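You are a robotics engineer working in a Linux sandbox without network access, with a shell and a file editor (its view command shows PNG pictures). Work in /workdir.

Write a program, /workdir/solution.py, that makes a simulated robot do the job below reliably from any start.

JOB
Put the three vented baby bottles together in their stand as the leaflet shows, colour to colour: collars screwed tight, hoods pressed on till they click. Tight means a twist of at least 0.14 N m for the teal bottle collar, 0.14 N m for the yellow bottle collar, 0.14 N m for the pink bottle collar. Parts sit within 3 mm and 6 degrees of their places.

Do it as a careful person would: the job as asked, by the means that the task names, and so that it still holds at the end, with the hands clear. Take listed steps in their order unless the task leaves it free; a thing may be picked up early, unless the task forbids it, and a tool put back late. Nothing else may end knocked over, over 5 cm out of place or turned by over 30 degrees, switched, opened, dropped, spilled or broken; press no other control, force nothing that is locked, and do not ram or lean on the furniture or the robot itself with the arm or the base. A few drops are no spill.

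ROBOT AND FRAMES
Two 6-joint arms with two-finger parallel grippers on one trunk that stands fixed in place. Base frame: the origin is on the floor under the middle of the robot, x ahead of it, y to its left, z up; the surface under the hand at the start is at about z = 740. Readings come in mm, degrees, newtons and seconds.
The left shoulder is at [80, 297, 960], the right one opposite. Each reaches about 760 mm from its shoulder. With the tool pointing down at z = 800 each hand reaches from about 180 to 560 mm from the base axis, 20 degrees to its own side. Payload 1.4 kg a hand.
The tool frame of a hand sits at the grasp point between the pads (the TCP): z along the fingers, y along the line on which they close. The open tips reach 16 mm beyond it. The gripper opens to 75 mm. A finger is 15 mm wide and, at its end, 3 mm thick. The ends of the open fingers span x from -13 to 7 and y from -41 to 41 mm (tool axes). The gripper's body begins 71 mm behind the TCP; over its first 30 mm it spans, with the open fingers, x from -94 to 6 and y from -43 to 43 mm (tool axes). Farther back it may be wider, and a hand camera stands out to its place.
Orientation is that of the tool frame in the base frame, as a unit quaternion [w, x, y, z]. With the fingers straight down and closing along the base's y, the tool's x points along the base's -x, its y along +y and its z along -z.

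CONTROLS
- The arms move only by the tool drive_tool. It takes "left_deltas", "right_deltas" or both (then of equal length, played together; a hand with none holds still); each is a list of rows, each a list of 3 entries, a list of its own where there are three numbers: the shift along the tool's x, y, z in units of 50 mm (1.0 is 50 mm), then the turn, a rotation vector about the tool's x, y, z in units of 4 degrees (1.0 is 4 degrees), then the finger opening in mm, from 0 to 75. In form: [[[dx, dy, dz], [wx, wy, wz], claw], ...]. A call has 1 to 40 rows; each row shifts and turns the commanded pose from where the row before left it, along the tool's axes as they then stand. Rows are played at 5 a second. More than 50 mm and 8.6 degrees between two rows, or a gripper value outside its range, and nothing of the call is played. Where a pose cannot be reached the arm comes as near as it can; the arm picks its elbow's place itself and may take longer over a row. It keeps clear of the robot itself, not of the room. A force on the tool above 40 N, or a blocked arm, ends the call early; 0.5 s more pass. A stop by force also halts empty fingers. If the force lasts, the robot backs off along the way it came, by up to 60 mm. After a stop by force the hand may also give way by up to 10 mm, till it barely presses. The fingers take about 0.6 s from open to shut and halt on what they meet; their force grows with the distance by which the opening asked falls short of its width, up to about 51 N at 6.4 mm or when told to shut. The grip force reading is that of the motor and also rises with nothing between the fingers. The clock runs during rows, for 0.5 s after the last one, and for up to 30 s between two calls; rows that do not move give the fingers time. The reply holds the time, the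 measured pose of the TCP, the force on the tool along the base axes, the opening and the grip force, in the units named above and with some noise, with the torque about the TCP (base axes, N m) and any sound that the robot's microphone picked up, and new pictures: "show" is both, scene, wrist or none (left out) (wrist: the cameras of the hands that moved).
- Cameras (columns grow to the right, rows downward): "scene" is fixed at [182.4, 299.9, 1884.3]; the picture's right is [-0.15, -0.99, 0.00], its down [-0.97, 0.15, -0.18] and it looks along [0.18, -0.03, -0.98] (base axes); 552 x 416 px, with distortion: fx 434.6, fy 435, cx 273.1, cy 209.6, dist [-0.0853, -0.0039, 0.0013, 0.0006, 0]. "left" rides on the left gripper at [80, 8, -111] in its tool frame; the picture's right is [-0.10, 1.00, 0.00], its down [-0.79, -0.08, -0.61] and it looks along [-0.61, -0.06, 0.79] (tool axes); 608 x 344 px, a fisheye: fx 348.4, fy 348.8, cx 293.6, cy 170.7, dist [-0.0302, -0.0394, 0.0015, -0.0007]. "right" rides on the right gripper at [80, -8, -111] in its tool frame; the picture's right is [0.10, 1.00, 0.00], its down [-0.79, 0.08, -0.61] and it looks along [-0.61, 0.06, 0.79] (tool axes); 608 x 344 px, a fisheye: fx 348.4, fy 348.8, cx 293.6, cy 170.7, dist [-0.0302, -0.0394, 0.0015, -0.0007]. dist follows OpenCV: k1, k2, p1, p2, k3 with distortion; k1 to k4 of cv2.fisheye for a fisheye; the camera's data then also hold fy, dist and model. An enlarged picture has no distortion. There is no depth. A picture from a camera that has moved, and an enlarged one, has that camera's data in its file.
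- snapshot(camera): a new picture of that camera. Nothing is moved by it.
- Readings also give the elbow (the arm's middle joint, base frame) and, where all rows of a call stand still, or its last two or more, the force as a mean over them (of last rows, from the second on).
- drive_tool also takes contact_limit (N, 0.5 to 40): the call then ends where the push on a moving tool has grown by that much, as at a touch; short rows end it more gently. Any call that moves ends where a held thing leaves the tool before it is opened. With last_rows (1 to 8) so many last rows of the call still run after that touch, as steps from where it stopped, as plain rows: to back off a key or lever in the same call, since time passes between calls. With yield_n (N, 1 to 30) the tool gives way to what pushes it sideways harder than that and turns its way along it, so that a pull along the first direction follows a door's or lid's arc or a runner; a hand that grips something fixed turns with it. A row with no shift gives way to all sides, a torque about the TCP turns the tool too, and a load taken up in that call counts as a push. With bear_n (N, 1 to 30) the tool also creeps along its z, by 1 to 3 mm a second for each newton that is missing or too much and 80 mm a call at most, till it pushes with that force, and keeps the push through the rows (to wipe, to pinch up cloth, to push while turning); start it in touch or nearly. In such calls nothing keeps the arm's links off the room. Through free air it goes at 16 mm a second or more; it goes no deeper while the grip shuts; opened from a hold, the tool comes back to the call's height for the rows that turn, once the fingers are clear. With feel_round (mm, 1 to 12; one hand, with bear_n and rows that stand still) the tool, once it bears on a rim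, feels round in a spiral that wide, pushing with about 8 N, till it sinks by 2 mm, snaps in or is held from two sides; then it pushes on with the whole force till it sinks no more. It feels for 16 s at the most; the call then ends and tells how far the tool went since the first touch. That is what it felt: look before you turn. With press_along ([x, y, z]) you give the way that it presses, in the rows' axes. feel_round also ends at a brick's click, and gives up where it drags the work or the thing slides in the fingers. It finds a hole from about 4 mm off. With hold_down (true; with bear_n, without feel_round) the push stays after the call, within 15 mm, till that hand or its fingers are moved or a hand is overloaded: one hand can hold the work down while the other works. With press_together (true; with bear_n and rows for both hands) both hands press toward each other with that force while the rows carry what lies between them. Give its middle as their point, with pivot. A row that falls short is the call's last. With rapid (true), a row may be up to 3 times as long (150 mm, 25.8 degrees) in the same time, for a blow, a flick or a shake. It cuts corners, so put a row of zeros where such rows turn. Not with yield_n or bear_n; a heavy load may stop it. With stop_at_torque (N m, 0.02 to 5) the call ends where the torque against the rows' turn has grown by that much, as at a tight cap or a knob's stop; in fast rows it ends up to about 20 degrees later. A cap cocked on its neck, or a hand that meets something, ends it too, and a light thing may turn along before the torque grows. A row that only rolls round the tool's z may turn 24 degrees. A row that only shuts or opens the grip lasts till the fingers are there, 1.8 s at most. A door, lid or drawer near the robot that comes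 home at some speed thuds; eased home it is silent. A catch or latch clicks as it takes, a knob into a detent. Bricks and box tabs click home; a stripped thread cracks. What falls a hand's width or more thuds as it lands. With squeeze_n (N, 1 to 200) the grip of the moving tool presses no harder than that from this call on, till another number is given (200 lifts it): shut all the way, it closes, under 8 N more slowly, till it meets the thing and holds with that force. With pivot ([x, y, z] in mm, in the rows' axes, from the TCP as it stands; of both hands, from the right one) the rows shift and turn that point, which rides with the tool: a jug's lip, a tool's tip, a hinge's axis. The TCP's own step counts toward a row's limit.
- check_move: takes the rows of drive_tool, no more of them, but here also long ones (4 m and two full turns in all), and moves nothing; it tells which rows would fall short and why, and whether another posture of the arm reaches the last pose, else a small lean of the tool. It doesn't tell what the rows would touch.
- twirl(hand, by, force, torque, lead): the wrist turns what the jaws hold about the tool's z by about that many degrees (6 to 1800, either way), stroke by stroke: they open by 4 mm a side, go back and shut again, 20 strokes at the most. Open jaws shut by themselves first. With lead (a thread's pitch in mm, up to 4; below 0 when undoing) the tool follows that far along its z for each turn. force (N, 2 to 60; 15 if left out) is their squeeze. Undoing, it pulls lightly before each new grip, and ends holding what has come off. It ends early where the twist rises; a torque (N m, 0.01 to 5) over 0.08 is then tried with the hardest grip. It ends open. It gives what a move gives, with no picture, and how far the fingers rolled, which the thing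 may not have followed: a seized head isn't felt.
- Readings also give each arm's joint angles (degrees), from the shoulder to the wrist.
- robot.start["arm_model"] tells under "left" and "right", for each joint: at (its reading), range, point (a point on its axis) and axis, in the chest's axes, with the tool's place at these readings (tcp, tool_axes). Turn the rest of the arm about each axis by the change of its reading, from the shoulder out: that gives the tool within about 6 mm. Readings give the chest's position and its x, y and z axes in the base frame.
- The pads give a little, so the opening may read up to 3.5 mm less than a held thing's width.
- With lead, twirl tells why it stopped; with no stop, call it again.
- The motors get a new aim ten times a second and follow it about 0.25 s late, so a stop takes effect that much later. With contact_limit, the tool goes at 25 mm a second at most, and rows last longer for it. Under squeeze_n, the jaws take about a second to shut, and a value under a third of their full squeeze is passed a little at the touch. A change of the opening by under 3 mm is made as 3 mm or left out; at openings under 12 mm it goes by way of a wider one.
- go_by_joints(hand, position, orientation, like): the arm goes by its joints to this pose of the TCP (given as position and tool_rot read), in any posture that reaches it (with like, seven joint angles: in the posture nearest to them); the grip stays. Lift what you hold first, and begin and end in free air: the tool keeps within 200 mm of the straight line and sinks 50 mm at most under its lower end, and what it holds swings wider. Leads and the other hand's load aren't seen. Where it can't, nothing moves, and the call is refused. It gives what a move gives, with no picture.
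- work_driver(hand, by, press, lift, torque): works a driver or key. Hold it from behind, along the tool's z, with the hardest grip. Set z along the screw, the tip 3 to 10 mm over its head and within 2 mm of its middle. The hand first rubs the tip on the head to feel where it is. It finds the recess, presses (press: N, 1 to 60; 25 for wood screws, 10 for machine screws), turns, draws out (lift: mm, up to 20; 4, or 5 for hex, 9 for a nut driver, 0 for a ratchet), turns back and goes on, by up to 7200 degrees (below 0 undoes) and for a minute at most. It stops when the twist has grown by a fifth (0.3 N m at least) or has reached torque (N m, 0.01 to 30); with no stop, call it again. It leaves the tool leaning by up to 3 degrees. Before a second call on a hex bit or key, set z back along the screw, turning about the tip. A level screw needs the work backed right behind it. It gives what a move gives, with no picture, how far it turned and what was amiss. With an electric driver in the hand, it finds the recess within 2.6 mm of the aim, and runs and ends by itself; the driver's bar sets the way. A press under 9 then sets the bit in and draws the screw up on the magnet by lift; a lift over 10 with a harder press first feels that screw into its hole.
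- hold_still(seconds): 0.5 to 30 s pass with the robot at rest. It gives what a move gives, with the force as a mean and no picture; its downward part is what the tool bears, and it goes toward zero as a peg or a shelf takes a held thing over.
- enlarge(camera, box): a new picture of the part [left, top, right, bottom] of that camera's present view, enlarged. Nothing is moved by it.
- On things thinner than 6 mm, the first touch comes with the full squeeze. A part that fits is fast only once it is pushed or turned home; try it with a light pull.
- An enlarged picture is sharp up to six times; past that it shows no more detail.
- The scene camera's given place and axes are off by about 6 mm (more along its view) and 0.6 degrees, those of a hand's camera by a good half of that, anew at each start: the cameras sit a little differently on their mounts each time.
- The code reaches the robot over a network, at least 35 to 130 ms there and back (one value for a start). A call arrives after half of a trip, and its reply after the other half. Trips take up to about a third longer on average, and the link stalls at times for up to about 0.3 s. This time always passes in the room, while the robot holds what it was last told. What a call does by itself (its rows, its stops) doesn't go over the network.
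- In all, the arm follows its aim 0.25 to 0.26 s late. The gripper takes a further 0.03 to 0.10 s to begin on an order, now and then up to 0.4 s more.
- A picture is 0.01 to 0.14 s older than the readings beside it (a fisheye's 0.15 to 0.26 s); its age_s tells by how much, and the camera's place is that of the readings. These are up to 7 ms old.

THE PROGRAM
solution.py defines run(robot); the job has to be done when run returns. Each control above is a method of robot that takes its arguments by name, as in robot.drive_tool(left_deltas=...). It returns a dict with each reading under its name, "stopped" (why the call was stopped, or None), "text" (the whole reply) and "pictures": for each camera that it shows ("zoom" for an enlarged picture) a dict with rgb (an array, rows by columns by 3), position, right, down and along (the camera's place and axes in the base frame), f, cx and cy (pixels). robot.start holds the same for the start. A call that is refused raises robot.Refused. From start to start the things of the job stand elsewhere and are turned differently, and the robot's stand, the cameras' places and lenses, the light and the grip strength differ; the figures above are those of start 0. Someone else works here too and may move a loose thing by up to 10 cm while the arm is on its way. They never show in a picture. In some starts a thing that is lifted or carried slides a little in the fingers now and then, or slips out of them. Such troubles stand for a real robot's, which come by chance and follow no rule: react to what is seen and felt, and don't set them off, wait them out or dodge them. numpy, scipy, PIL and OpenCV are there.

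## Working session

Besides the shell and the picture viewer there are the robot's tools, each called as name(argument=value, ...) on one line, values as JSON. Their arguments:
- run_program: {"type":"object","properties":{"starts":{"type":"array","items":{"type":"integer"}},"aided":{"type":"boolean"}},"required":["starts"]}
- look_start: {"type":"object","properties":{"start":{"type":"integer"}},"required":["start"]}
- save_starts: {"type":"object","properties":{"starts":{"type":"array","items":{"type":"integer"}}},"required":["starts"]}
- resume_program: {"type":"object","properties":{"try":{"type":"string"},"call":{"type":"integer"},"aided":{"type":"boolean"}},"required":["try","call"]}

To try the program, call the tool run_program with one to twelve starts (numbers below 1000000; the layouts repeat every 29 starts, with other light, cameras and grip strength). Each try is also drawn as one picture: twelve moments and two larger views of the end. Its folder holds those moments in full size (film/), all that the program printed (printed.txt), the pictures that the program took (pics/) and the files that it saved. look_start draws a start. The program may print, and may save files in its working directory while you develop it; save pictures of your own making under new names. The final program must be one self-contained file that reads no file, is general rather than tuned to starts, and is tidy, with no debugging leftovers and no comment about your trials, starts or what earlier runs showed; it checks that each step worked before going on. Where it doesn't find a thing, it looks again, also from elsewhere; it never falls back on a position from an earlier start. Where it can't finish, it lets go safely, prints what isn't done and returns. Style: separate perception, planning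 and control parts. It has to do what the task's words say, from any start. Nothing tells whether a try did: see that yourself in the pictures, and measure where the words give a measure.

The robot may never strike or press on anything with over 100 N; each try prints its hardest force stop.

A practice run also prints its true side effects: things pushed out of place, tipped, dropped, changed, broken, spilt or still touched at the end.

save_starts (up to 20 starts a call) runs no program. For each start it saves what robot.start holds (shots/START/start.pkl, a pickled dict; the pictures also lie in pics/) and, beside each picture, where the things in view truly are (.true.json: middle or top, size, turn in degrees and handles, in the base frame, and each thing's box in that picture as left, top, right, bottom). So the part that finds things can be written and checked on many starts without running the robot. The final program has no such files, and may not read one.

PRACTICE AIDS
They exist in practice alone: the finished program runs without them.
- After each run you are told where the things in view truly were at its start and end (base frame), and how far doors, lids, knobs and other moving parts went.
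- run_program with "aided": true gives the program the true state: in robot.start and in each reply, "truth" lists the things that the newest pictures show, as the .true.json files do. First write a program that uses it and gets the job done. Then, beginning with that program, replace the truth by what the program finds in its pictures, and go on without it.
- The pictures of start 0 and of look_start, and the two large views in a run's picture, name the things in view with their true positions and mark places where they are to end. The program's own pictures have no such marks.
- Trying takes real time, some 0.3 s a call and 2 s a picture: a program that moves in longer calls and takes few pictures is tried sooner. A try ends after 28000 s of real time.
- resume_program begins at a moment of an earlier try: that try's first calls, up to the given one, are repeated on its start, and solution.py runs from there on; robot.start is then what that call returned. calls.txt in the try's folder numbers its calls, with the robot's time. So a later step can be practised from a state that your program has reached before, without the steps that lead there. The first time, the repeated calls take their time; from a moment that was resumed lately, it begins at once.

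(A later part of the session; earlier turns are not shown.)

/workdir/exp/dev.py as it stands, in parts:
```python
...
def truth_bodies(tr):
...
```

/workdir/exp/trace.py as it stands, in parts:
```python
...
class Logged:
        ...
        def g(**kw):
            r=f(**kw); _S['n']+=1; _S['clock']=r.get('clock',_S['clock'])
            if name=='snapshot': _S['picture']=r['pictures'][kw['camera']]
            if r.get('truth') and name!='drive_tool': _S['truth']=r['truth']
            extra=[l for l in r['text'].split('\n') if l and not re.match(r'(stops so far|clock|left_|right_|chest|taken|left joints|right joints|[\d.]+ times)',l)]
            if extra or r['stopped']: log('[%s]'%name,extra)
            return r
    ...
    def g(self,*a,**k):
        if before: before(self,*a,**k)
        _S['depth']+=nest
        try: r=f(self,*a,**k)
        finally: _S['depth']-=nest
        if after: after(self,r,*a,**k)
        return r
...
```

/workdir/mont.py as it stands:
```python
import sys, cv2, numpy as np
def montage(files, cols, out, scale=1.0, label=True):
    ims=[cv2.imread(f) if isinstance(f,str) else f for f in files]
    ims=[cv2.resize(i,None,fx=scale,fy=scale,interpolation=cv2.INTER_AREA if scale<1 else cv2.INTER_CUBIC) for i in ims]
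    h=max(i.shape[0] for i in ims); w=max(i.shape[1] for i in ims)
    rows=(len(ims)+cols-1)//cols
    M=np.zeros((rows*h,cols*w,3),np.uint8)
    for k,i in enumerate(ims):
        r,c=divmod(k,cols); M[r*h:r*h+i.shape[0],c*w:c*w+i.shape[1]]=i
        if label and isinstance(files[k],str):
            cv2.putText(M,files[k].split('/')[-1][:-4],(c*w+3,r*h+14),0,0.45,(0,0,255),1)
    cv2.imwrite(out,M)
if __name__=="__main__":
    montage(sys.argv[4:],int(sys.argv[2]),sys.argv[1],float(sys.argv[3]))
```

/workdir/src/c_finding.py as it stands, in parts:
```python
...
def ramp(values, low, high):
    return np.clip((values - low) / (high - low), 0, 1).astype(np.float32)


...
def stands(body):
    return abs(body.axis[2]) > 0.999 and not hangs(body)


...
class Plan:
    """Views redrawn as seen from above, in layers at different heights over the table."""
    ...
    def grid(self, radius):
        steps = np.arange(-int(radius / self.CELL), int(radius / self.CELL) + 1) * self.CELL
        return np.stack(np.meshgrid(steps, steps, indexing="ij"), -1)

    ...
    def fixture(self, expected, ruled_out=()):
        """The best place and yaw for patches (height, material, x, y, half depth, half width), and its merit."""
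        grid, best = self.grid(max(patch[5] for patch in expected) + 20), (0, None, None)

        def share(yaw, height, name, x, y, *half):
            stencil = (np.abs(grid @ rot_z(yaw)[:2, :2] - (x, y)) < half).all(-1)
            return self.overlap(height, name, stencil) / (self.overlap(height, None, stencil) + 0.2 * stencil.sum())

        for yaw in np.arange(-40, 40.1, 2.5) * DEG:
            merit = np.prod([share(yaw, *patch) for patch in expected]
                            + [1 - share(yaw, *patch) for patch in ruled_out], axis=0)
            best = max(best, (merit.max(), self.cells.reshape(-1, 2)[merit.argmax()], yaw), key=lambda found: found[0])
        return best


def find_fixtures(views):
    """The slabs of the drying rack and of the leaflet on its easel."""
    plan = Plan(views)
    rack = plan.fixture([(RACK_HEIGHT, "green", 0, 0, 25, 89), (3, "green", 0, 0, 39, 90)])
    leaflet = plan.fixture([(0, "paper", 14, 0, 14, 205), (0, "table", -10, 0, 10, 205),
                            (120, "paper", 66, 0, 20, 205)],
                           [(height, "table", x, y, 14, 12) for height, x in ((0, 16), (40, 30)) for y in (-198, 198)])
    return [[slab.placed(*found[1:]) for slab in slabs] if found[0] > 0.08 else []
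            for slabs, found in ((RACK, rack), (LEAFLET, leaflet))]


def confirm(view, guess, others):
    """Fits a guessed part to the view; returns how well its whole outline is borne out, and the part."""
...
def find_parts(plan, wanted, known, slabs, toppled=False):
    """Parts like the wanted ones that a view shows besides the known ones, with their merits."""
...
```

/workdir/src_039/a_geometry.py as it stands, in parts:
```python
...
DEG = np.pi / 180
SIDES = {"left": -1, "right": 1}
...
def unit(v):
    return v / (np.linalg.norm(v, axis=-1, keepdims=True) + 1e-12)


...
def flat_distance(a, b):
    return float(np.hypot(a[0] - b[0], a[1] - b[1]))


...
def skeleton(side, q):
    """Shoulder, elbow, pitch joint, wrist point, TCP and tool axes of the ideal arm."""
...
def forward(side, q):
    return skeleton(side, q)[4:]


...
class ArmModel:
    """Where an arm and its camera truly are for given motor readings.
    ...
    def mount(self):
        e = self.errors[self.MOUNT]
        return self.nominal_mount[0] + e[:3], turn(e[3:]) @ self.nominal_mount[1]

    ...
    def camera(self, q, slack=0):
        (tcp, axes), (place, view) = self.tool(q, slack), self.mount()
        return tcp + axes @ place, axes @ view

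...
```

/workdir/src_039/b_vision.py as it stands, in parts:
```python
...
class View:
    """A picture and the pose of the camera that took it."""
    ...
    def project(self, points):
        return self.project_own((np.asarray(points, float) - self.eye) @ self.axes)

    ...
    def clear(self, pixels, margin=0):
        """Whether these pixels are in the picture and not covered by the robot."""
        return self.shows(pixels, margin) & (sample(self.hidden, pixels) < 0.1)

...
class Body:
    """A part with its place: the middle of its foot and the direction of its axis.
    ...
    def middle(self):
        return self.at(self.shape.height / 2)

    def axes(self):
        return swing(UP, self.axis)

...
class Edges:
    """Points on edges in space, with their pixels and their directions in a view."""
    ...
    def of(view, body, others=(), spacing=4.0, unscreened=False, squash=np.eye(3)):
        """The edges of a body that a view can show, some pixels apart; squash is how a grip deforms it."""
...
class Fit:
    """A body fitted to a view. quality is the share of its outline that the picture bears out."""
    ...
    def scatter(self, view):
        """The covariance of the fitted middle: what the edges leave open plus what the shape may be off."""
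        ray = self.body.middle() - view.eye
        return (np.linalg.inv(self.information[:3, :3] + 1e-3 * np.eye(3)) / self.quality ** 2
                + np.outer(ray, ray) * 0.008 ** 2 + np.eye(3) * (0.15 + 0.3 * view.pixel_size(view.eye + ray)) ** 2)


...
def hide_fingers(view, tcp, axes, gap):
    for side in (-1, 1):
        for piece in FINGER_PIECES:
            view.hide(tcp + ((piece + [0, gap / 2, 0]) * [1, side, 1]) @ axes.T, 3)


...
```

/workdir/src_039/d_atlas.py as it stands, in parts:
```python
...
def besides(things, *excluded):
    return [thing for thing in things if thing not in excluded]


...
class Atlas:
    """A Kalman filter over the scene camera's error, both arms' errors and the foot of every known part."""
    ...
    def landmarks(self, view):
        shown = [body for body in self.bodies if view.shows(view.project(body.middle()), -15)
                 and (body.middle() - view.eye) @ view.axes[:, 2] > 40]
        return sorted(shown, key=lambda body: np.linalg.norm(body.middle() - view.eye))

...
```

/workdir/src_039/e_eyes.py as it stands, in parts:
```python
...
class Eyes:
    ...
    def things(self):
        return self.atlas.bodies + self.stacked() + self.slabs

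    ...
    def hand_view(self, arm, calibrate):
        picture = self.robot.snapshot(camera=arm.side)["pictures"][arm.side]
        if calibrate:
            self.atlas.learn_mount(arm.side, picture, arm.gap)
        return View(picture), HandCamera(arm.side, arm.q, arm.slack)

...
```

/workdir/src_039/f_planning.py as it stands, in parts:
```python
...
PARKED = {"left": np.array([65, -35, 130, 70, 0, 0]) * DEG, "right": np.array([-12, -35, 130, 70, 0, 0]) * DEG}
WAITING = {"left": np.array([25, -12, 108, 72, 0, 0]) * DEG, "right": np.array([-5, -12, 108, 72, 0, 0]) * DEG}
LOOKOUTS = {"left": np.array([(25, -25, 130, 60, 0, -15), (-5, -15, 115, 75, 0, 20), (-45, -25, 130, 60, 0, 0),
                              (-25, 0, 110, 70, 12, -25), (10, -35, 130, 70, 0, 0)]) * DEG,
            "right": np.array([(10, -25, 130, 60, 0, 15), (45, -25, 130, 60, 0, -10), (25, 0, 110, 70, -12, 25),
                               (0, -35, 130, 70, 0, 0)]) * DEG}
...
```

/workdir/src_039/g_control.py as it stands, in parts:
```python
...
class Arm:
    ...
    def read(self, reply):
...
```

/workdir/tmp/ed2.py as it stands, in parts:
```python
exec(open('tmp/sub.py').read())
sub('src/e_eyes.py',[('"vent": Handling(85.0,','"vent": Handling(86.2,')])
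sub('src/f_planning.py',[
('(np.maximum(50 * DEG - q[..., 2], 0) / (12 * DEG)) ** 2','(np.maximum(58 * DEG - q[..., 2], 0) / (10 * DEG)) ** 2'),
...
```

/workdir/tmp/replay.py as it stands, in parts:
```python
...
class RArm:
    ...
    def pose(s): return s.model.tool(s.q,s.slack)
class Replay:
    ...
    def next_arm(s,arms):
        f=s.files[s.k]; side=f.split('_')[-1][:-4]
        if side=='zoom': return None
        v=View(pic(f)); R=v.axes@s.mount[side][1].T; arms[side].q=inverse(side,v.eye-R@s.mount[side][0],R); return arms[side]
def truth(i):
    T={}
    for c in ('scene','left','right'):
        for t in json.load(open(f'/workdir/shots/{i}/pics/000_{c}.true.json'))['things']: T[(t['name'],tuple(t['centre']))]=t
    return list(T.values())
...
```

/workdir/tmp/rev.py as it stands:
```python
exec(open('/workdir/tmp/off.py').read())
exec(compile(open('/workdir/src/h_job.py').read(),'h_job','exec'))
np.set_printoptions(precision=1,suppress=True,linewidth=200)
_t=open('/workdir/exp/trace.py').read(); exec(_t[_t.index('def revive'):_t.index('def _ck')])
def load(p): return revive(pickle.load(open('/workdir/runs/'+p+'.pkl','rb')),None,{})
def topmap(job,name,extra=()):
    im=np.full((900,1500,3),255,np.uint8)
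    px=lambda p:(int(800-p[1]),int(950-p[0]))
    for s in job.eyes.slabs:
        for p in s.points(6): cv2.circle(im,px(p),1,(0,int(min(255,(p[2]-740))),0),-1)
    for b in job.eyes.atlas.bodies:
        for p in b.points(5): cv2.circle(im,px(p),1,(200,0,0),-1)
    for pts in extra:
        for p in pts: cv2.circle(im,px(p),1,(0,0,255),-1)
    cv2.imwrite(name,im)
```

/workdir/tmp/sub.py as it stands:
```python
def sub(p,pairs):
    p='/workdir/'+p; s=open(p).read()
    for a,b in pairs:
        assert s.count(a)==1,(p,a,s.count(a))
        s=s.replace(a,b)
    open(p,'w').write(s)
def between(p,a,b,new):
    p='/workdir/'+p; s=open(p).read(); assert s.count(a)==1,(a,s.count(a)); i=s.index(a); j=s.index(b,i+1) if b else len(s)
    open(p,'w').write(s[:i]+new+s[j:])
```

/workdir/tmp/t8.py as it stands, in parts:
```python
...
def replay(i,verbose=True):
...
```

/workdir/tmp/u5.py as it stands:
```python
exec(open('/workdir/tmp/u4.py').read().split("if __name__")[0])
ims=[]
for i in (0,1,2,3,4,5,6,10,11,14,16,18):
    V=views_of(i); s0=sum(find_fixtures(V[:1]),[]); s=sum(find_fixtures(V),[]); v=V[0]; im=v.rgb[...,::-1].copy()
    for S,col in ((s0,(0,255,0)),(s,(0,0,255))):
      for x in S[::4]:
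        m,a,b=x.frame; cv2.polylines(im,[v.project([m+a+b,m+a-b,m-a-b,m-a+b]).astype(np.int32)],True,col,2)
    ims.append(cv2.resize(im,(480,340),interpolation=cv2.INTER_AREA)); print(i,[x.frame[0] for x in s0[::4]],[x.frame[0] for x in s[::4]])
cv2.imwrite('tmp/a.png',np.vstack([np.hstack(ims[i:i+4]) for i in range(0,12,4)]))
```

View /workdir/tmp/a.png

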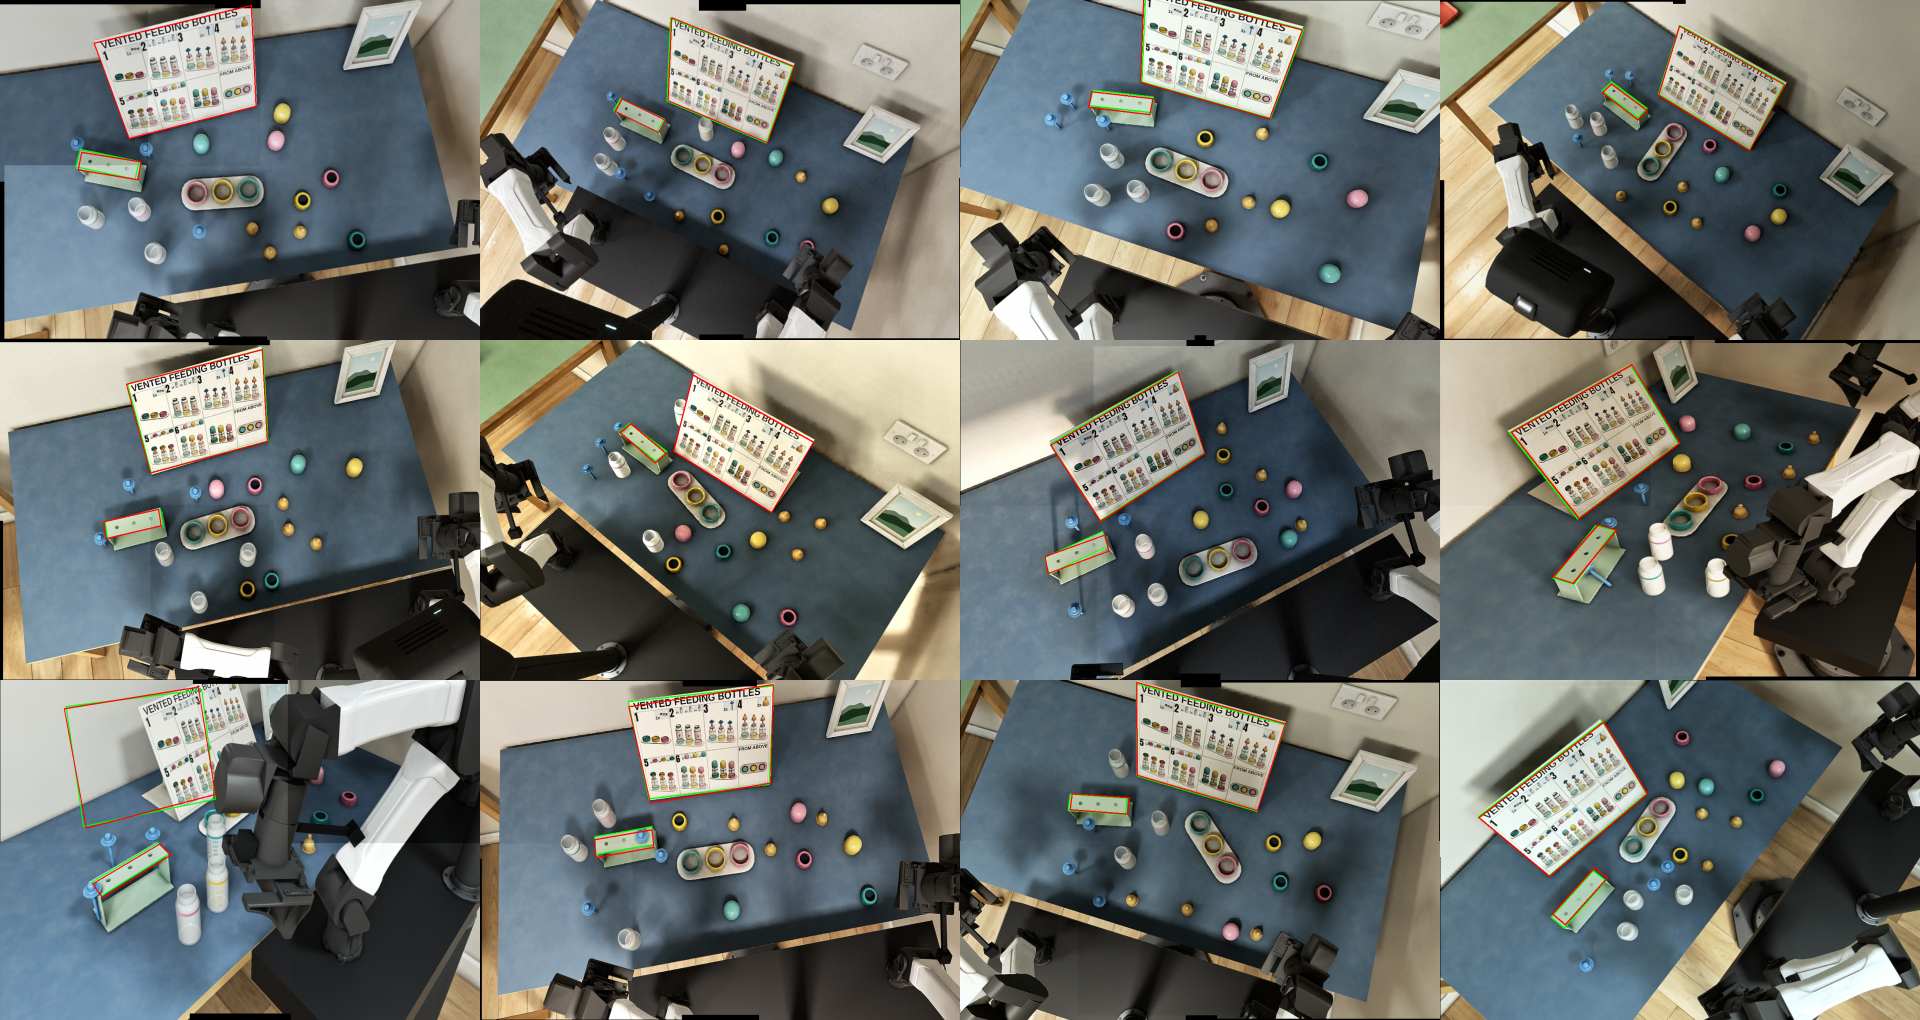

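```bash
cd /workdir && cat > tmp/u6.py <<'EOF'
exec(open('/workdir/tmp/replay.py').read())
def hidden_share(eye,side,q):
    sh,el,pj,wr,tcp,ax=skeleton(side,q)
    pts=np.vstack([np.linspace(a,b,12) for a,b in zip((sh,el,pj,wr),(el,pj,wr,tcp))]+[np.linspace(tcp+ax@[0,0,-125],tcp+ax@[87,0,-124],4)])
    T=np.array(list(itertools.product(range(240,720,30),range(-330,620,30),[770])))
    rays=unit(T-eye); d=np.linalg.norm(np.cross(rays[:,None],pts-eye),axis=2).min(1)
    return (d<50).mean()
C=[(65,-35,130,70),(90,-35,130,70),(105,-35,130,70),(-60,-35,130,70),(-80,-35,130,70),(-80,-50,135,70),(0,-60,140,70),(100,-55,140,70)]
print(C)
for i in range(20):
    S=pickle.load(open(f'shots/{i}/start.pkl','rb')); eye=np.array(S['pictures']['scene']['position'])
    print(i,eye,[int(100*hidden_share(eye,'left',np.r_[c,0,0]*DEG)) for c in C],int(100*hidden_share(eye,'right',PARKED['right'])))
for c in C: print(c,forward('left',np.r_[c,0,0]*DEG)[0])
EOF
python3 tmp/u6.py; python3 -c "
import pickle;S=pickle.load(open('/workdir/shots/0/start.pkl','rb'));print([(j['range']) for j in S['arm_model']['left']['joints']] if 'joints' in S['arm_model']['left'] else S['arm_model']['left'])"
```

```text
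[(65, -35, 130, 70), (90, -35, 130, 70), (105, -35, 130, 70), (-60, -35, 130, 70), (-80, -35, 130, 70), (-80, -50, 135, 70), (0, -60, 140, 70), (100, -55, 140, 70)]
0 [ 182.4  299.9 1884.3] [0, 0, 0, 0, 0, 0, 0, 0] 0
1 [ 140.5 -133.1 1884. ] [0, 0, 0, 0, 0, 0, 0, 0] 0
2 [ 235.5  108.9 1843.3] [0, 0, 0, 0, 0, 0, 0, 0] 0
3 [  38.3 -195.8 2222.3] [0, 0, 0, 0, 0, 0, 0, 0] 0
4 [  17.5  282.5 2183.6] [0, 0, 0, 0, 0, 0, 0, 0] 0
5 [ 163.9 -180.9 1801.7] [0, 0, 0, 0, 0, 0, 0, 0] 0
6 [ 118.6  220.5 1833.3] [0, 0, 0, 0, 0, 0, 0, 0] 0
7 [ 134.1  476.8 1825.6] [0, 0, 0, 0, 0, 0, 0, 0] 0
8 [ 303.5  426.  1794. ] [0, 0, 0, 0, 0, 0, 0, 0] 0
9 [  43.    95.6 2175. ] [0, 0, 0, 0, 0, 0, 0, 0] 0
10 [ -23.5  900.9 1761.8] [5, 0, 0, 4, 0, 0, 4, 0] 0
11 [-154.1  765.1 1400.6] [48, 38, 25, 13, 25, 29, 30, 20] 0
12 [ 162.   -75.1 1801.6] [0, 0, 0, 0, 0, 0, 0, 0] 0
13 [ 164.6  188.4 1859.4] [0, 0, 0, 0, 0, 0, 0, 0] 0
14 [ 133.6  186.1 1870.1] [0, 0, 0, 0, 0, 0, 0, 0] 0
15 [ 187.9 -160.8 1808.1] [0, 0, 0, 0, 0, 0, 0, 0] 0
16 [ 197.2 -111.5 1877.1] [0, 0, 0, 0, 0, 0, 0, 0] 0
17 [  64.5  744.4 1568.1] [3, 0, 0, 2, 0, 0, 2, 0] 0
18 [ 285.1  416.  1869.8] [0, 0, 0, 0, 0, 0, 0, 0] 0
19 [ 290.3  -20.7 1900.4] [0, 0, 0, 0, 0, 0, 0, 0] 0
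(65, -35, 130, 70) [118.1 424.7 971.2]
(90, -35, 130, 70) [ 60.  437.6 971.2]
(105, -35, 130, 70) [ 24.4 432.9 971.2]
(-60, -35, 130, 70) [128.8 180.9 971.2]
(-80, -35, 130, 70) [ 83.9 164.5 971.2]
(-80, -50, 135, 70) [ 80.5 183.5 974.4]
(0, -60, 140, 70) [164.3 300.  963.5]
(100, -55, 140, 70) [ 41.9 402.7 956.2]
{'at': [8.69, 3.23, 0.0, 98.16, 77.95, 90.02, 8.03], 'range': [[-148.0, 173.0], [-88.0, 118.0], [0.0, 0.0], [2.0, 175.0], [-88.0, 88.0], [2.0, 178.0], [-118.0, 118.0]], 'point': [[60.0, 300.0, -40.9], [79.8, 297.0, 0.0], [79.8, 297.0, 0.0], [94.5, 294.7, 263.6], [343.6, 256.6, 274.0], [383.5, 250.5, 200.5], [344.9, 256.5, 164.7]], 'axis': [[0.0, 0.0, -1.0], [0.1512, 0.9885, 0.0], [0.0, 0.0, 0.0], [0.1512, 0.9885, 0.0], [0.1512, 0.9885, 0.0], [0.9884, -0.1512, 0.0116], [-0.0116, 0.0014, 0.9999]], 'slides': [False, False, False, False, False, False, False], 'tcp': [302.4, 256.8, 33.2], 'tool_axes': [[-0.9999, 0.0117, -0.0116], [0.0117, 0.9999, -0.0013], [0.0116, -0.0014, -0.9999]]}
```

```bash
cd /workdir && cat > tmp/u7.py <<'EOF'
exec(open('/workdir/tmp/replay.py').read())
S=pickle.load(open('shots/0/start.pkl','rb'))
allp=np.array([t['centre'] for i in range(20) for t in truth(i)]); print(allp.min(0),allp.max(0))
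X,Y=np.meshgrid(np.arange(220,741,20),np.arange(-420,701,20),indexing='ij'); T=np.dstack([X,Y,0*X+770.]).reshape(-1,3)
dens=np.exp(-((T[:,None,:2]-allp[:,:2])**2).sum(-1)/2/45**2).sum(1); dens=np.minimum(dens/2,1)**.5
VW={}
for side in SIDES:
    v=View(S['pictures'][side]); m=ArmModel(side); v.eye,v.axes=m.mount(); hide_fingers(v,np.zeros(3),np.eye(3),75.); v.hidden=cv2.dilate(v.hidden,np.ones((25,25))); VW[side]=v
def cover(side,q):
    v=VW[side]; v.eye,v.axes=ArmModel(side).camera(q); r=T-v.eye; d=np.linalg.norm(r,axis=1)
    return v.clear(v.project(T),20)*(r@v.axes[:,2]>50)*np.minimum(1,(380/d)**2)*ramp(-r[:,2]/d,.2,.8)
def show(L,name):
    c=sum(cover(s,q) for s,q in L); print('score',(dens*(1-np.exp(-c))).sum()/dens.sum(),'worst',np.percentile(c[dens>.5],[1,5,20,50]))
    im=cv2.applyColorMap((np.clip(c.reshape(X.shape)[::-1,::-1]/3,0,1)*255).astype(np.uint8),cv2.COLORMAP_JET); im=cv2.resize(im,None,fx=14,fy=14,interpolation=0)
    for p in allp: cv2.circle(im,(int((710-p[1])*.7),int((750-p[0])*.7)),2,(255,255,255),-1)
    return im
old=[(s,q) for s in SIDES for q in LOOKOUTS[s]]
C=[]
for side in SIDES:
  for az,sh,el,pi,sw,ro in itertools.product(range(-50,61,10),range(-30,31,10),range(70,131,10),(50,60,70,80),(0,),(-40,-20,0,20,40)):
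    q=np.array([az,sh,el,pi,sw,ro])*DEG; tcp,ax=forward(side,q)
    if 985<tcp[2]<1150 and 190<tcp[0]<470 and tcp[1]>-380 and (tcp[1]>-60 if side=='left' else tcp[1]<60): C.append((side,q))
W=np.array([cover(*c) for c in C]); print(len(C))
ch=[]
for it in range(50):
    if len(ch)==10: ch.pop(0)
    c=W[ch].sum(0); ch.append(int((dens*(1-np.exp(-1.3*(c+W)))).sum(1).argmax()))
L=sorted([C[k] for k in ch],key=lambda c:(c[0],-c[1][0]))
for s,q in L: print(s,q/DEG,forward(s,q)[0])
cv2.imwrite('tmp/a.png',np.vstack([show(old,''),show(L,'')]))
EOF
python3 tmp/u7.py
```

```text
[ 189. -451.  750.] [750. 663. 799.]
5973
left [ 20.  20.  80.  60.   0. -40.] [457.3 414.5 987.3]
left [ 0. 20. 70. 80.  0.  0.] [ 413.7  300.  1023.8]
left [-10.  10.  80.  80.   0. -40.] [ 369.6  216.7 1037.5]
left [-10.  20.  70.  70.   0. -20.] [ 450.   216.  1028.1]
left [-20. -10. 110.  80.   0. -20.] [228.2 222.8 996.2]
left [-30.  10.  80.  80.   0. -40.] [ 322.4  115.8 1037.5]
right [ 40. -10. 100.  80.   0.  40.] [ 216.2 -132.  1037.5]
right [30. 20. 70. 80.  0.  0.] [ 366.3 -123.2 1023.8]
right [  0.  10.  90.  70.   0. -40.] [ 386.1 -328.3  994. ]
right [-20. -10. 110.  80.   0. -20.] [ 228.2 -377.2  996.2]
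score 0.6033845210355281 worst [0.  0.1 0.3 1. ]
score 0.7995641058983574 worst [0.5 0.8 1.2 1.8]
```

View /workdir/tmp/a.png

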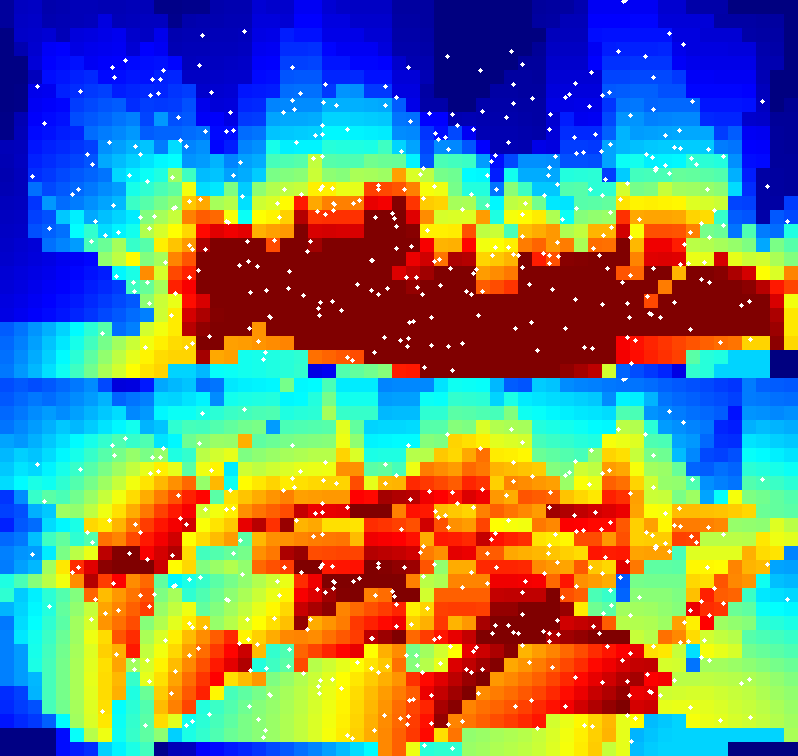

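```bash
cd /workdir && cat > tmp/e1.py <<'EOF'
exec(open('tmp/sub.py').read())
sub('src/c_finding.py',[('[1 - share(yaw, *patch) for patch in ruled_out]','[1 - 0.7 * share(yaw, *patch) for patch in ruled_out]'),
('self.grid(max(patch[5] for patch in expected) + 20)','self.grid(max(patch[5] for patch in expected) + 45)'),
('''    leaflet = plan.fixture([(0, "paper", 14, 0, 14, 205), (0, "table", -10, 0, 10, 205),
                            (120, "paper", 66, 0, 20, 205)],
                           [(height, "table", x, y, 14, 12) for height, x in ((0, 16), (40, 30)) for y in (-198, 198)])
''','''    face = [(0, "paper", 14, 0, 14, 205), (0, "table", -10, 0, 10, 205), (120, "paper", 66, 0, 20, 205)]
    ends = [patch for s in (-1, 1) for patch in ((0, "table", 16, s * 198, 14, 12), (40, "table", 30, s * 198, 14, 12),
                                                 (0, "paper", 8, s * 230, 8, 15))]
    leaflet = plan.fixture(face, ends)
''')])
between('src/f_planning.py','LOOKOUTS = ','\nMove = ','''LOOKOUTS = {"left": np.array([(-20, -10, 110, 76, 0, -20), (-32, 10, 82, 76, -10, -40), (-10, 20, 70, 70, 0, -15),
                              (-8, 10, 82, 76, 0, -40), (2, 20, 72, 76, 10, 5), (20, 18, 80, 62, 0, -40)]) * DEG,
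            "right": np.array([(40, -10, 102, 76, 0, 40), (30, 20, 72, 76, -10, 0), (0, 10, 90, 70, 0, -40),
                               (-10, -10, 110, 76, 10, -20)]) * DEG}
''')
EOF
python3 tmp/e1.py; python3 tmp/u5.py | cut -c1-170;  ./L.sh 039_start6 202 232 | head -40
```

```text
0 [array([555., 579., 822.]), array([740.7, 321.3, 870. ])] [array([549., 573., 822.]), array([740.7, 321.3, 870. ])]
1 [array([459., 378., 822.]), array([659.9, 138.1, 870. ])] [array([459., 372., 822.]), array([659.9, 135.1, 870. ])]
2 [array([615., 465., 822.]), array([801., 249., 870.])] [array([609., 465., 822.]), array([798., 252., 870.])]
3 [array([561., 477., 822.]), array([785.7, 228.3, 870. ])] [array([555., 471., 822.]), array([782.7, 222.3, 870. ])]
4 [array([498., 474., 822.]), array([755.9, 195.1, 870. ])] [array([498., 480., 822.]), array([752.9, 198.1, 870. ])]
5 [array([507., 426., 822.]), array([656.9, 159.1, 870. ])] [array([504., 423., 822.]), array([653.9, 156.1, 870. ])]
6 [array([522., 429., 822.]), array([724.9, 150.5, 870. ])] [array([516., 429., 822.]), array([721.9, 150.5, 870. ])]
10 [array([591., 414., 822.]), array([785.4,  56.6, 870. ])] [array([591., 411., 822.]), array([782.4,  56.6, 870. ])]
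11 [array([531., 480., 822.]), array([848.3, 248.6, 870. ])] [array([525., 480., 822.]), array([852.5, 242.4, 870. ])]
14 [array([528., 423., 822.]), array([737.9, 131.9, 870. ])] [array([519., 423., 822.]), array([732., 135., 870.])]
16 [array([489., 315., 822.]), array([711.,  45., 870.])] [array([492., 309., 822.]), array([714.,  42., 870.])]
18 [array([609., 474., 822.]), array([803.4, 263.6, 870. ])] [array([612., 465., 822.]), array([800.7, 263.7, 870. ])]
#204 406s onseat vent q0.82 n84 d [-0.6 0.6 1.1] ax [-2.2 1.6] 
#206 409s onseat vent q0.76 n73 d [-0.4 0.4 -0.3] ax [-1.5 0.9] 
#208 414s onseat vent q0.81 n68 d [-0.9 0.3 0.1] ax [-0.5 0.3] 
#208 414s truth: tube [333 43 827] t0 z784.0 | bottle [334 42 802] t0 z748.0
#208 414s PICK Move(0 left vent@[616. 414.9 740. ] lean28 )
#210 420s FORGOT vent@[616. 414.9 740. ] in discover merit 0.8
#210 420s note vent@[608.2 416.2 739.8] (0.8191279172897339,)
#210 420s >>> Trying again: the vent is not where it was.
#213 425s PICK Move(0 left vent@[608.7 416.5 739.8] lean22 )
#215 428s FORGOT vent@[608.7 416.5 739.8] in discover merit 0.8
#215 428s note vent@[623.9 413.7 740.2] (0.7293063402175903,)
#215 428s >>> Trying again: the vent is not where it was.
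#218 433s PICK Move(0 left vent@[623.2 413.5 740.2] lean28 )
#220 436s FORGOT vent@[623.2 413.5 740.2] in discover merit 0.7
#220 436s note vent@[607.7 416.3 739.7] (0.7755290269851685,)
#220 436s >>> Trying again: the vent is not where it was.
#223 441s PICK Move(0 left vent@[608.3 416.5 739.7] lean22 )
#225 444s FORGOT vent@[608.3 416.5 739.7] in discover merit 0.8
#225 444s note vent@[623.8 413.5 740.2] (0.7207207083702087,)
#225 444s >>> Trying again: the vent is not where it was.
#228 449s PICK Move(0 left vent@[623.2 413.3 740.3] lean28 )
#230 452s FORGOT vent@[623.2 413.3 740.3] in discover merit 0.7
#230 452s note vent@[607.6 416.6 739.8] (0.7877407073974609,)
#230 452s >>> Trying again: the vent is not where it was.
```

```bash
cd /workdir && python3 - <<'EOF'
import json
for t in json.load(open('shots/6/pics/000_scene.true.json'))['things']:
    if 'tube' in t['name']: print(t)
EOF
grep -n "vent@\[6" runs/039_start6/log.txt | head -5 | cut -c1-200; grep SURVEY runs/039_start6/log.txt; python3 mont.py tmp/a.png 2 1.4 runs/039_start6/v0210.jpg runs/039_start6/v0215.jpg
```

```text
{'name': 'vent tube', 'centre': [557.0, 259.0, 783.0], 'size': [38.0, 38.0, 87.0], 'yaw': -14.0, 'tilt': 0, 'foot_top_z': [740.0, 827.0], 'box': [172, 230, 187, 248]}
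{'name': 'vent tube', 'centre': [375.0, 474.0, 783.0], 'size': [38.0, 38.0, 87.0], 'yaw': -129.0, 'tilt': 0, 'foot_top_z': [740.0, 827.0]}
{'name': 'vent tube', 'centre': [618.0, 408.0, 783.0], 'size': [38.0, 38.0, 87.0], 'yaw': -70.0, 'tilt': 0, 'foot_top_z': [740.0, 827.0], 'box': [107, 233, 125, 251]}
1:#25 54s  FORGOT vent@[613.4 415.7 740. ] in review merit 1.8
5:#34 62s   note vent@[613.9 415.8 740. ] (0.7704917788505554,)
6:#47 100s   FORGOT vent@[614.2 416.1 740. ] in review merit 0.8
65:#156 313s   note vent@[615.4 415.  740. ] (0.828636646270752,)
106:#208 414s  PICK Move(0 left vent@[616.  414.9 740. ] lean28 )
#28 62s  SURVEY [] missing [vent] slabs [array([516., 429., 822.]), array([721.9, 153.5, 870. ])] shift [array([21.9,  5.3, -0.6]), array([-3.5,  4.2, -0.4])]
```

View /workdir/tmp/a.png

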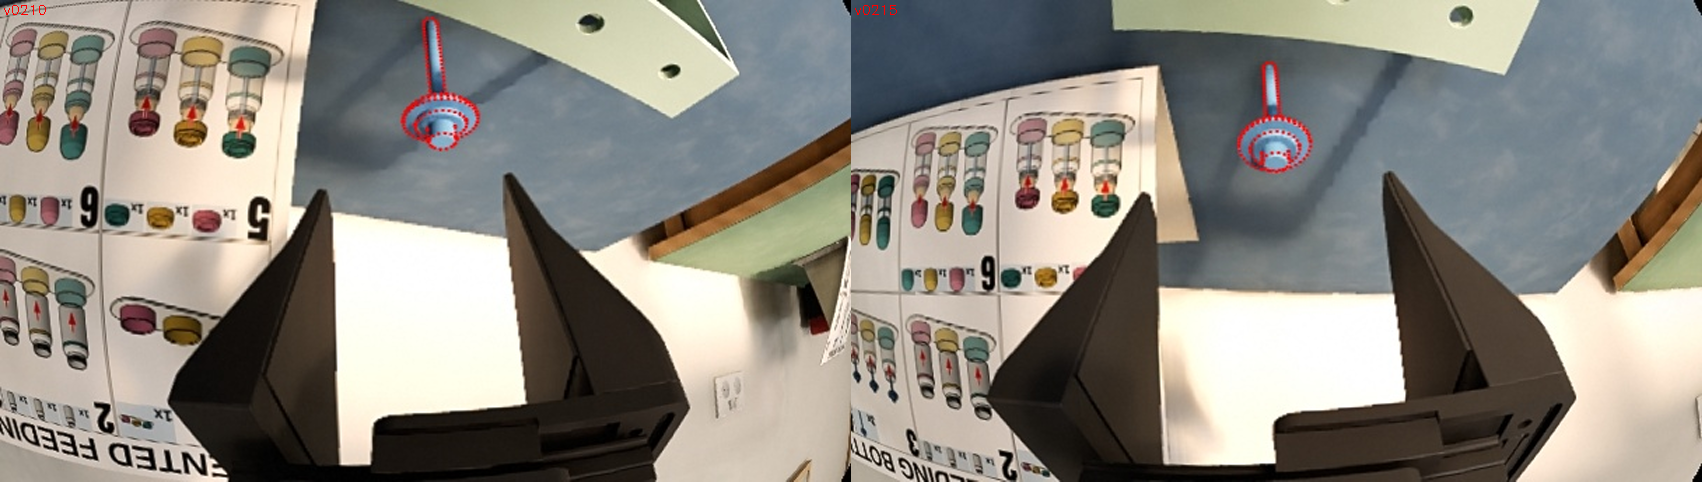

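```bash
cd /workdir && awk '$1>=205 && $1<=226' runs/039_start6/trim.txt; sed -n 205,216p runs/039_start6/calls.txt; ls runs/039_start6/pics | wc -l; ls runs/039_start6/pics | grep png | sort -n | awk 'NR>=60 && NR<=100' | tr '\n' ' '; grep -c snapshot <(head -210 runs/039_start6/calls.txt)
```

```text
205 left -0.05 0.19 -0.28 0.0 -0.06 -0.13 1 1 1 1 1 1 -2.32 -0.09 -0.63 -0.1 -0.08 -0.03 -47.0 20.0 80.0 70.0 1.0 -3.0
207 left 0.08 0.19 -0.18 -0.13 -0.0 0.1 1 1 1 1 1 1 -2.02 -0.25 -0.69 -0.09 -0.07 -0.03 -65.0 -2.0 114.0 46.0 -26.0 -58.0
209 left 0.19 -0.12 -0.02 -0.07 0.17 0.09 1 1 1 1 1 1 -2.24 0.18 -0.52 -0.11 -0.08 -0.05 4.0 28.0 88.0 29.0 -13.0 -23.0
214 left 0.0 -0.4 0.55 -0.41 0.12 -0.11 1 1 1 1 1 1 -2.63 -0.01 -0.84 -0.12 -0.13 -0.04 11.0 43.0 57.0 56.0 -0.0 -0.0
219 left -0.25 0.3 -0.32 0.14 -0.51 0.01 1 1 1 1 1 0 -1.95 -0.51 -1.04 -0.07 -0.09 -0.01 10.0 27.0 91.0 25.0 -1.0 -0.0
224 left -0.09 -0.16 0.22 -0.03 -0.18 -0.11 1 1 1 1 1 0 -2.08 -0.72 -1.25 -0.04 -0.1 -0.0 11.0 43.0 57.0 56.0 -1.0 -0.0
205 409.4 s drive_tool
206 409.5 s snapshot
207 413.7 s drive_tool
208 413.7 s snapshot
209 419.6 s drive_tool
210 419.7 s snapshot
211 421.3 s drive_tool
212 423.9 s drive_tool
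213 424.8 s drive_tool
214 428.0 s drive_tool
215 428.1 s snapshot
216 429.5 s drive_tool
222
168_left.png 170_left.png 172_left.png 176_left.png 178_left.png 181_left.png 183_left.png 187_left.png 196_left.png 198_left.png 200_left.png 202_left.png 206_left.png 208_left.png 211_left.png 214_left.png 217_left.png 224_left.png 229_left.png 231_left.png 234_left.png 236_left.png 239_left.png 242_left.png 244_left.png 246_left.png 251_left.png 257_left.png 262_left.png 267_left.png 273_left.png 275_left.png 280_left.png 286_left.png 291_left.png 296_left.png 301_left.png 307_left.png 312_left.png 317_left.png 323_left.png 70
```

```bash
cd /workdir && cat > tmp/u8.py <<'EOF'
exec(open('/workdir/tmp/replay.py').read())
R=Replay('039_start6'); J=load('039_start6/ck0208'); E=J.eyes; E.robot=R; A=J.rig.arms
e=A['left'].model.errors; sd=np.sqrt(np.diag(E.atlas.covariance))[6:33]
np.set_printoptions(precision=2)
print('off',e[:6]/DEG,sd[:6]/DEG,'\nflex',e[6:10]/DEG,sd[6:10]/DEG,'\nplay',e[10:16]/DEG,'\nshift',e[16:19],sd[16:19],e[19:21]/DEG,'mount',e[21:24],e[24:]/DEG)
T=truth(6)
for b in E.atlas.bodies:
    t=min(T,key=lambda t:flat_distance(t['centre'],b.foot)); print(b,b.foot[:2]-t['centre'][:2],t['centre'],end='; ')
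print()
ims=[]
calls=[l.split() for l in open('runs/039_start6/calls.txt') if l[0].isdigit()]
for n in (210,215,220,225):
    R.k=sum(c[-1] in('snapshot','enlarge') for c in calls[:n-1]); arm=R.next_arm(A); 
    view,cam=E.hand_view(arm,False); view.eye,view.axes=cam.pose(E.atlas.state[6:33]); print(n,arm.q/DEG,view.eye,view.axes[:,2])
    im=view.rgb[...,::-1].copy()
    for s in E.slabs[::4]:
        mm,a,b=s.frame; c=view.project(np.vstack([np.linspace(p,q,30) for p,q in zip([mm+a+b,mm+a-b,mm-a-b,mm-a+b],[mm+a-b,mm-a-b,mm-a+b,mm+a+b])])); cv2.polylines(im,[c.astype(np.int32)],True,(0,0,255),1)
    for u in Edges.of(view,Body('vent',None,[618,408,740])).pixels: cv2.circle(im,tuple(u.round().astype(int)),1,(0,255,0),-1)
    ims.append(im)
    f=find_parts(Plan([view]),[Body('vent',None,[0,0,0])],[],[]); 
    for b in f: g=Fit(view,b,spread=(30,30,30),sway=5*DEG,reaches=(5,3,3,2,2,1.5)); print(b.foot,f[b],'free',g.body.foot,g.body.axis/DEG,g.quality)
cv2.imwrite('tmp/a.png',cv2.resize(np.vstack([np.hstack(ims[:2]),np.hstack(ims[2:])]),None,fx=1.4,fy=1.4))
EOF
python3 tmp/u8.py
```

```text
off [ 0.43  0.97 -0.41  5.87  0.   -0.6 ] [0.44 0.21 0.39 0.21 0.13 0.23] 
flex [0.04 0.1  0.68 1.23] [0.01 0.07 0.13 0.35] 
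play [0.13 0.07 0.   0.03 0.06 0.03] 
shift [20.97  5.97 -3.21] [4.54 4.48 0.9 ] [ 0.18 -1.17] mount [ 0.34 -1.8   2.07] [-0.13  0.01 -0.03]
teal well [ 5.9  85.96] [334.0, 43.0, 756.0]; yellow well [-2.17  6.09] [334.0, 43.0, 756.0]; pink well [-10.43 -73.54] [334.0, 43.0, 756.0]; yellow hood [-1.8   7.89] [472.0, 37.0, 762.0]; pink hood [0.49 8.29] [431.0, -292.0, 762.0]; teal hood [-0.01  6.31] [296.0, -189.0, 762.0]; yellow collar [-1.28 10.4 ] [647.0, -135.0, 750.0]; teat [-2.12 11.27] [748.0, -180.0, 760.0]; pink collar [-0.44  7.16] [425.0, -164.0, 750.0]; teat [-0.    8.87] [525.0, -222.0, 760.0]; teat [0.66 6.91] [318.0, -253.0, 760.0]; teal collar [-1.36  8.32] [526.0, -84.0, 750.0]; vent [-2.03  6.9 ] [618.0, 408.0, 783.0]; 
210 [  4.42  28.28  87.66  28.69 -13.43 -23.  ] [437.77 306.96 954.92] [ 0.82  0.44 -0.37]
[606.44 417.13 739.61] 0.815894603729248 free [610.28 419.78 736.81] [-0.43 -0.42 57.29] 0.868463397026062
215 [10.62 42.94 57.25 55.74 -0.2  -0.37] [ 445.24  382.38 1000.19] [ 0.81  0.11 -0.58]
[621.3  414.97 740.14] 0.770943820476532 free [622.86 415.36 740.42] [-1.35 -0.37 57.28] 0.8410569429397583
220 [ 9.67 26.58 90.9  24.53 -1.06 -0.31] [418.28 372.16 953.86] [ 0.92  0.13 -0.37]
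[607.85 416.53 739.72] 0.7353813648223877 free [609.69 417.26 738.2 ] [ 0.13 -0.18 57.3 ] 0.7000787854194641
225 [10.56 43.14 56.99 56.1  -0.51 -0.4 ] [ 445.11  382.21 1000.26] [ 0.81  0.12 -0.58]
[621.59 415.21 740.1 ] 0.7663551568984985 free [622.7  415.32 740.96] [-1.33 -0.18 57.28] 0.7798165082931519
```

View /workdir/tmp/a.png

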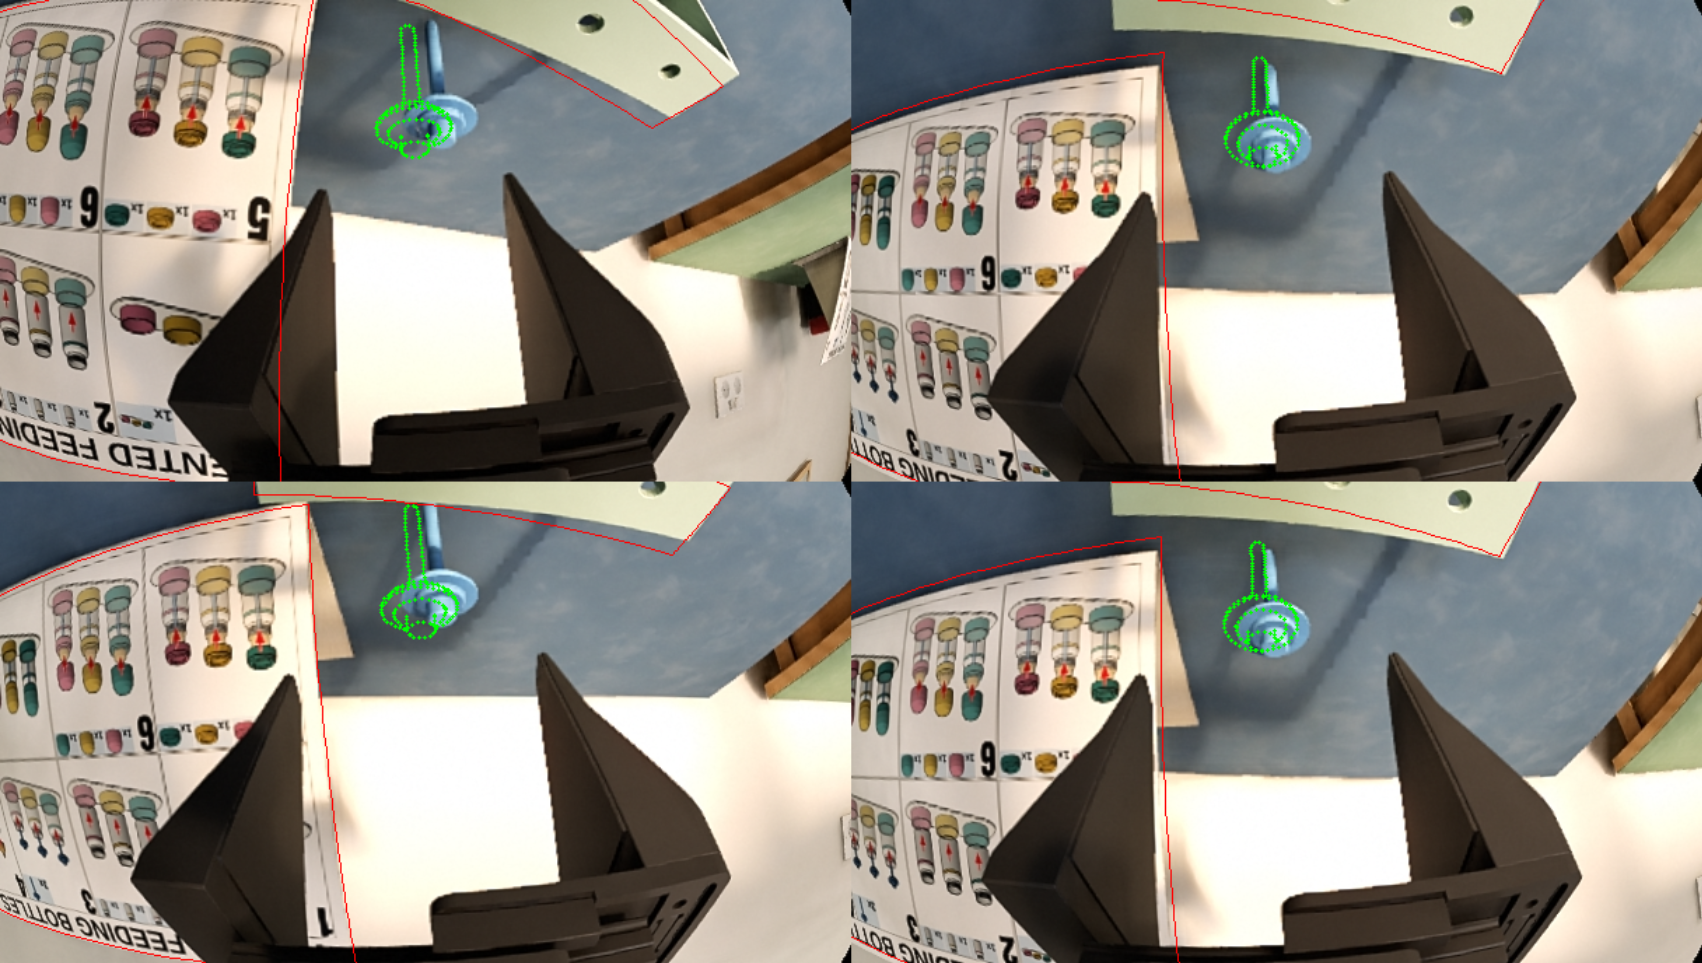

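```bash
cd /workdir && cat > tmp/u9.py <<'EOF'
exec(open('/workdir/tmp/replay.py').read())
def collect(run,upto=10000):
    R=Replay(run); TB=truth_bodies([t for t in truth(R.i) if t['tilt']<2]); 
    cks=sorted(int(f[-8:-4]) for f in glob.glob(f'/workdir/runs/{run}/ck*.pkl'))
    calls=[l.split() for l in open(f'runs/{run}/calls.txt') if l[0].isdigit()]; out=[]; cur=None; k=-1
    for n,c in enumerate(calls,1):
        if c[-1] not in('snapshot','enlarge'): continue
        k+=1
        if c[-1]=='enlarge' or n>upto or k>=len(R.files): continue
        ck=max([x for x in cks if x<n],default=cks[0])
        if ck!=cur: J=load(f'{run}/ck{ck:04d}'); E=J.eyes; E.robot=R; cur=ck
        R.k=k; arm=R.next_arm(J.rig.arms); arm.slack=np.zeros(6)
        view,cam=E.hand_view(arm,False); view.eye,view.axes=cam.pose(E.atlas.state[Atlas.COLUMNS[arm.side]]); hide_fingers(view,*arm.pose(),60)
        for b in E.atlas.landmarks(view)[:8]:
            t=min((t for t in TB if t.kind==b.kind),key=lambda t:flat_distance(t.foot,b.foot),default=None)
            if t is None or flat_distance(t.foot,b.foot)>20 or not stands(b) or b.kind=='well' and ck>cks[0]+5: continue
            others=besides(E.things(),b); m,g=confirm(view,b,others)
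            if m<.6: continue
            f=Fit(view,g,others,spread=(10,10,10),reaches=(3,2,1.5))
            if f.quality>.7 and f.count>30 and f.shown>.8:
                out.append((n,arm.side,arm.q,(f.body.middle()-view.eye)@view.axes,view.axes.T@f.scatter(view)@view.axes,np.r_[t.foot[:2],740]+b.middle()-b.foot,b.kind))
    pickle.dump((out,{s:m.errors for s,m in E.atlas.models.items()}),open(f'tmp/obs_{R.i}.pkl','wb')); print(run,len(out),flush=True)
for run in sys.argv[1:]: collect(run,300 if run.endswith(('t6','t5','t10')) else 600)
EOF
(python3 tmp/u9.py 039_start6 039_start5 039_start4 039_start14 039_start10 > tmp/u9a.txt 2>&1 &); python3 tmp/u9.py 039_start16 039_start18 038_start1 038_start2; sleep 5; cat tmp/u9a.txt
```

```text
039_start16 162
039_start18 260
038_start1 254
038_start2 334
039_start6 214
039_start5 157
039_start4 263
039_start14 253
```

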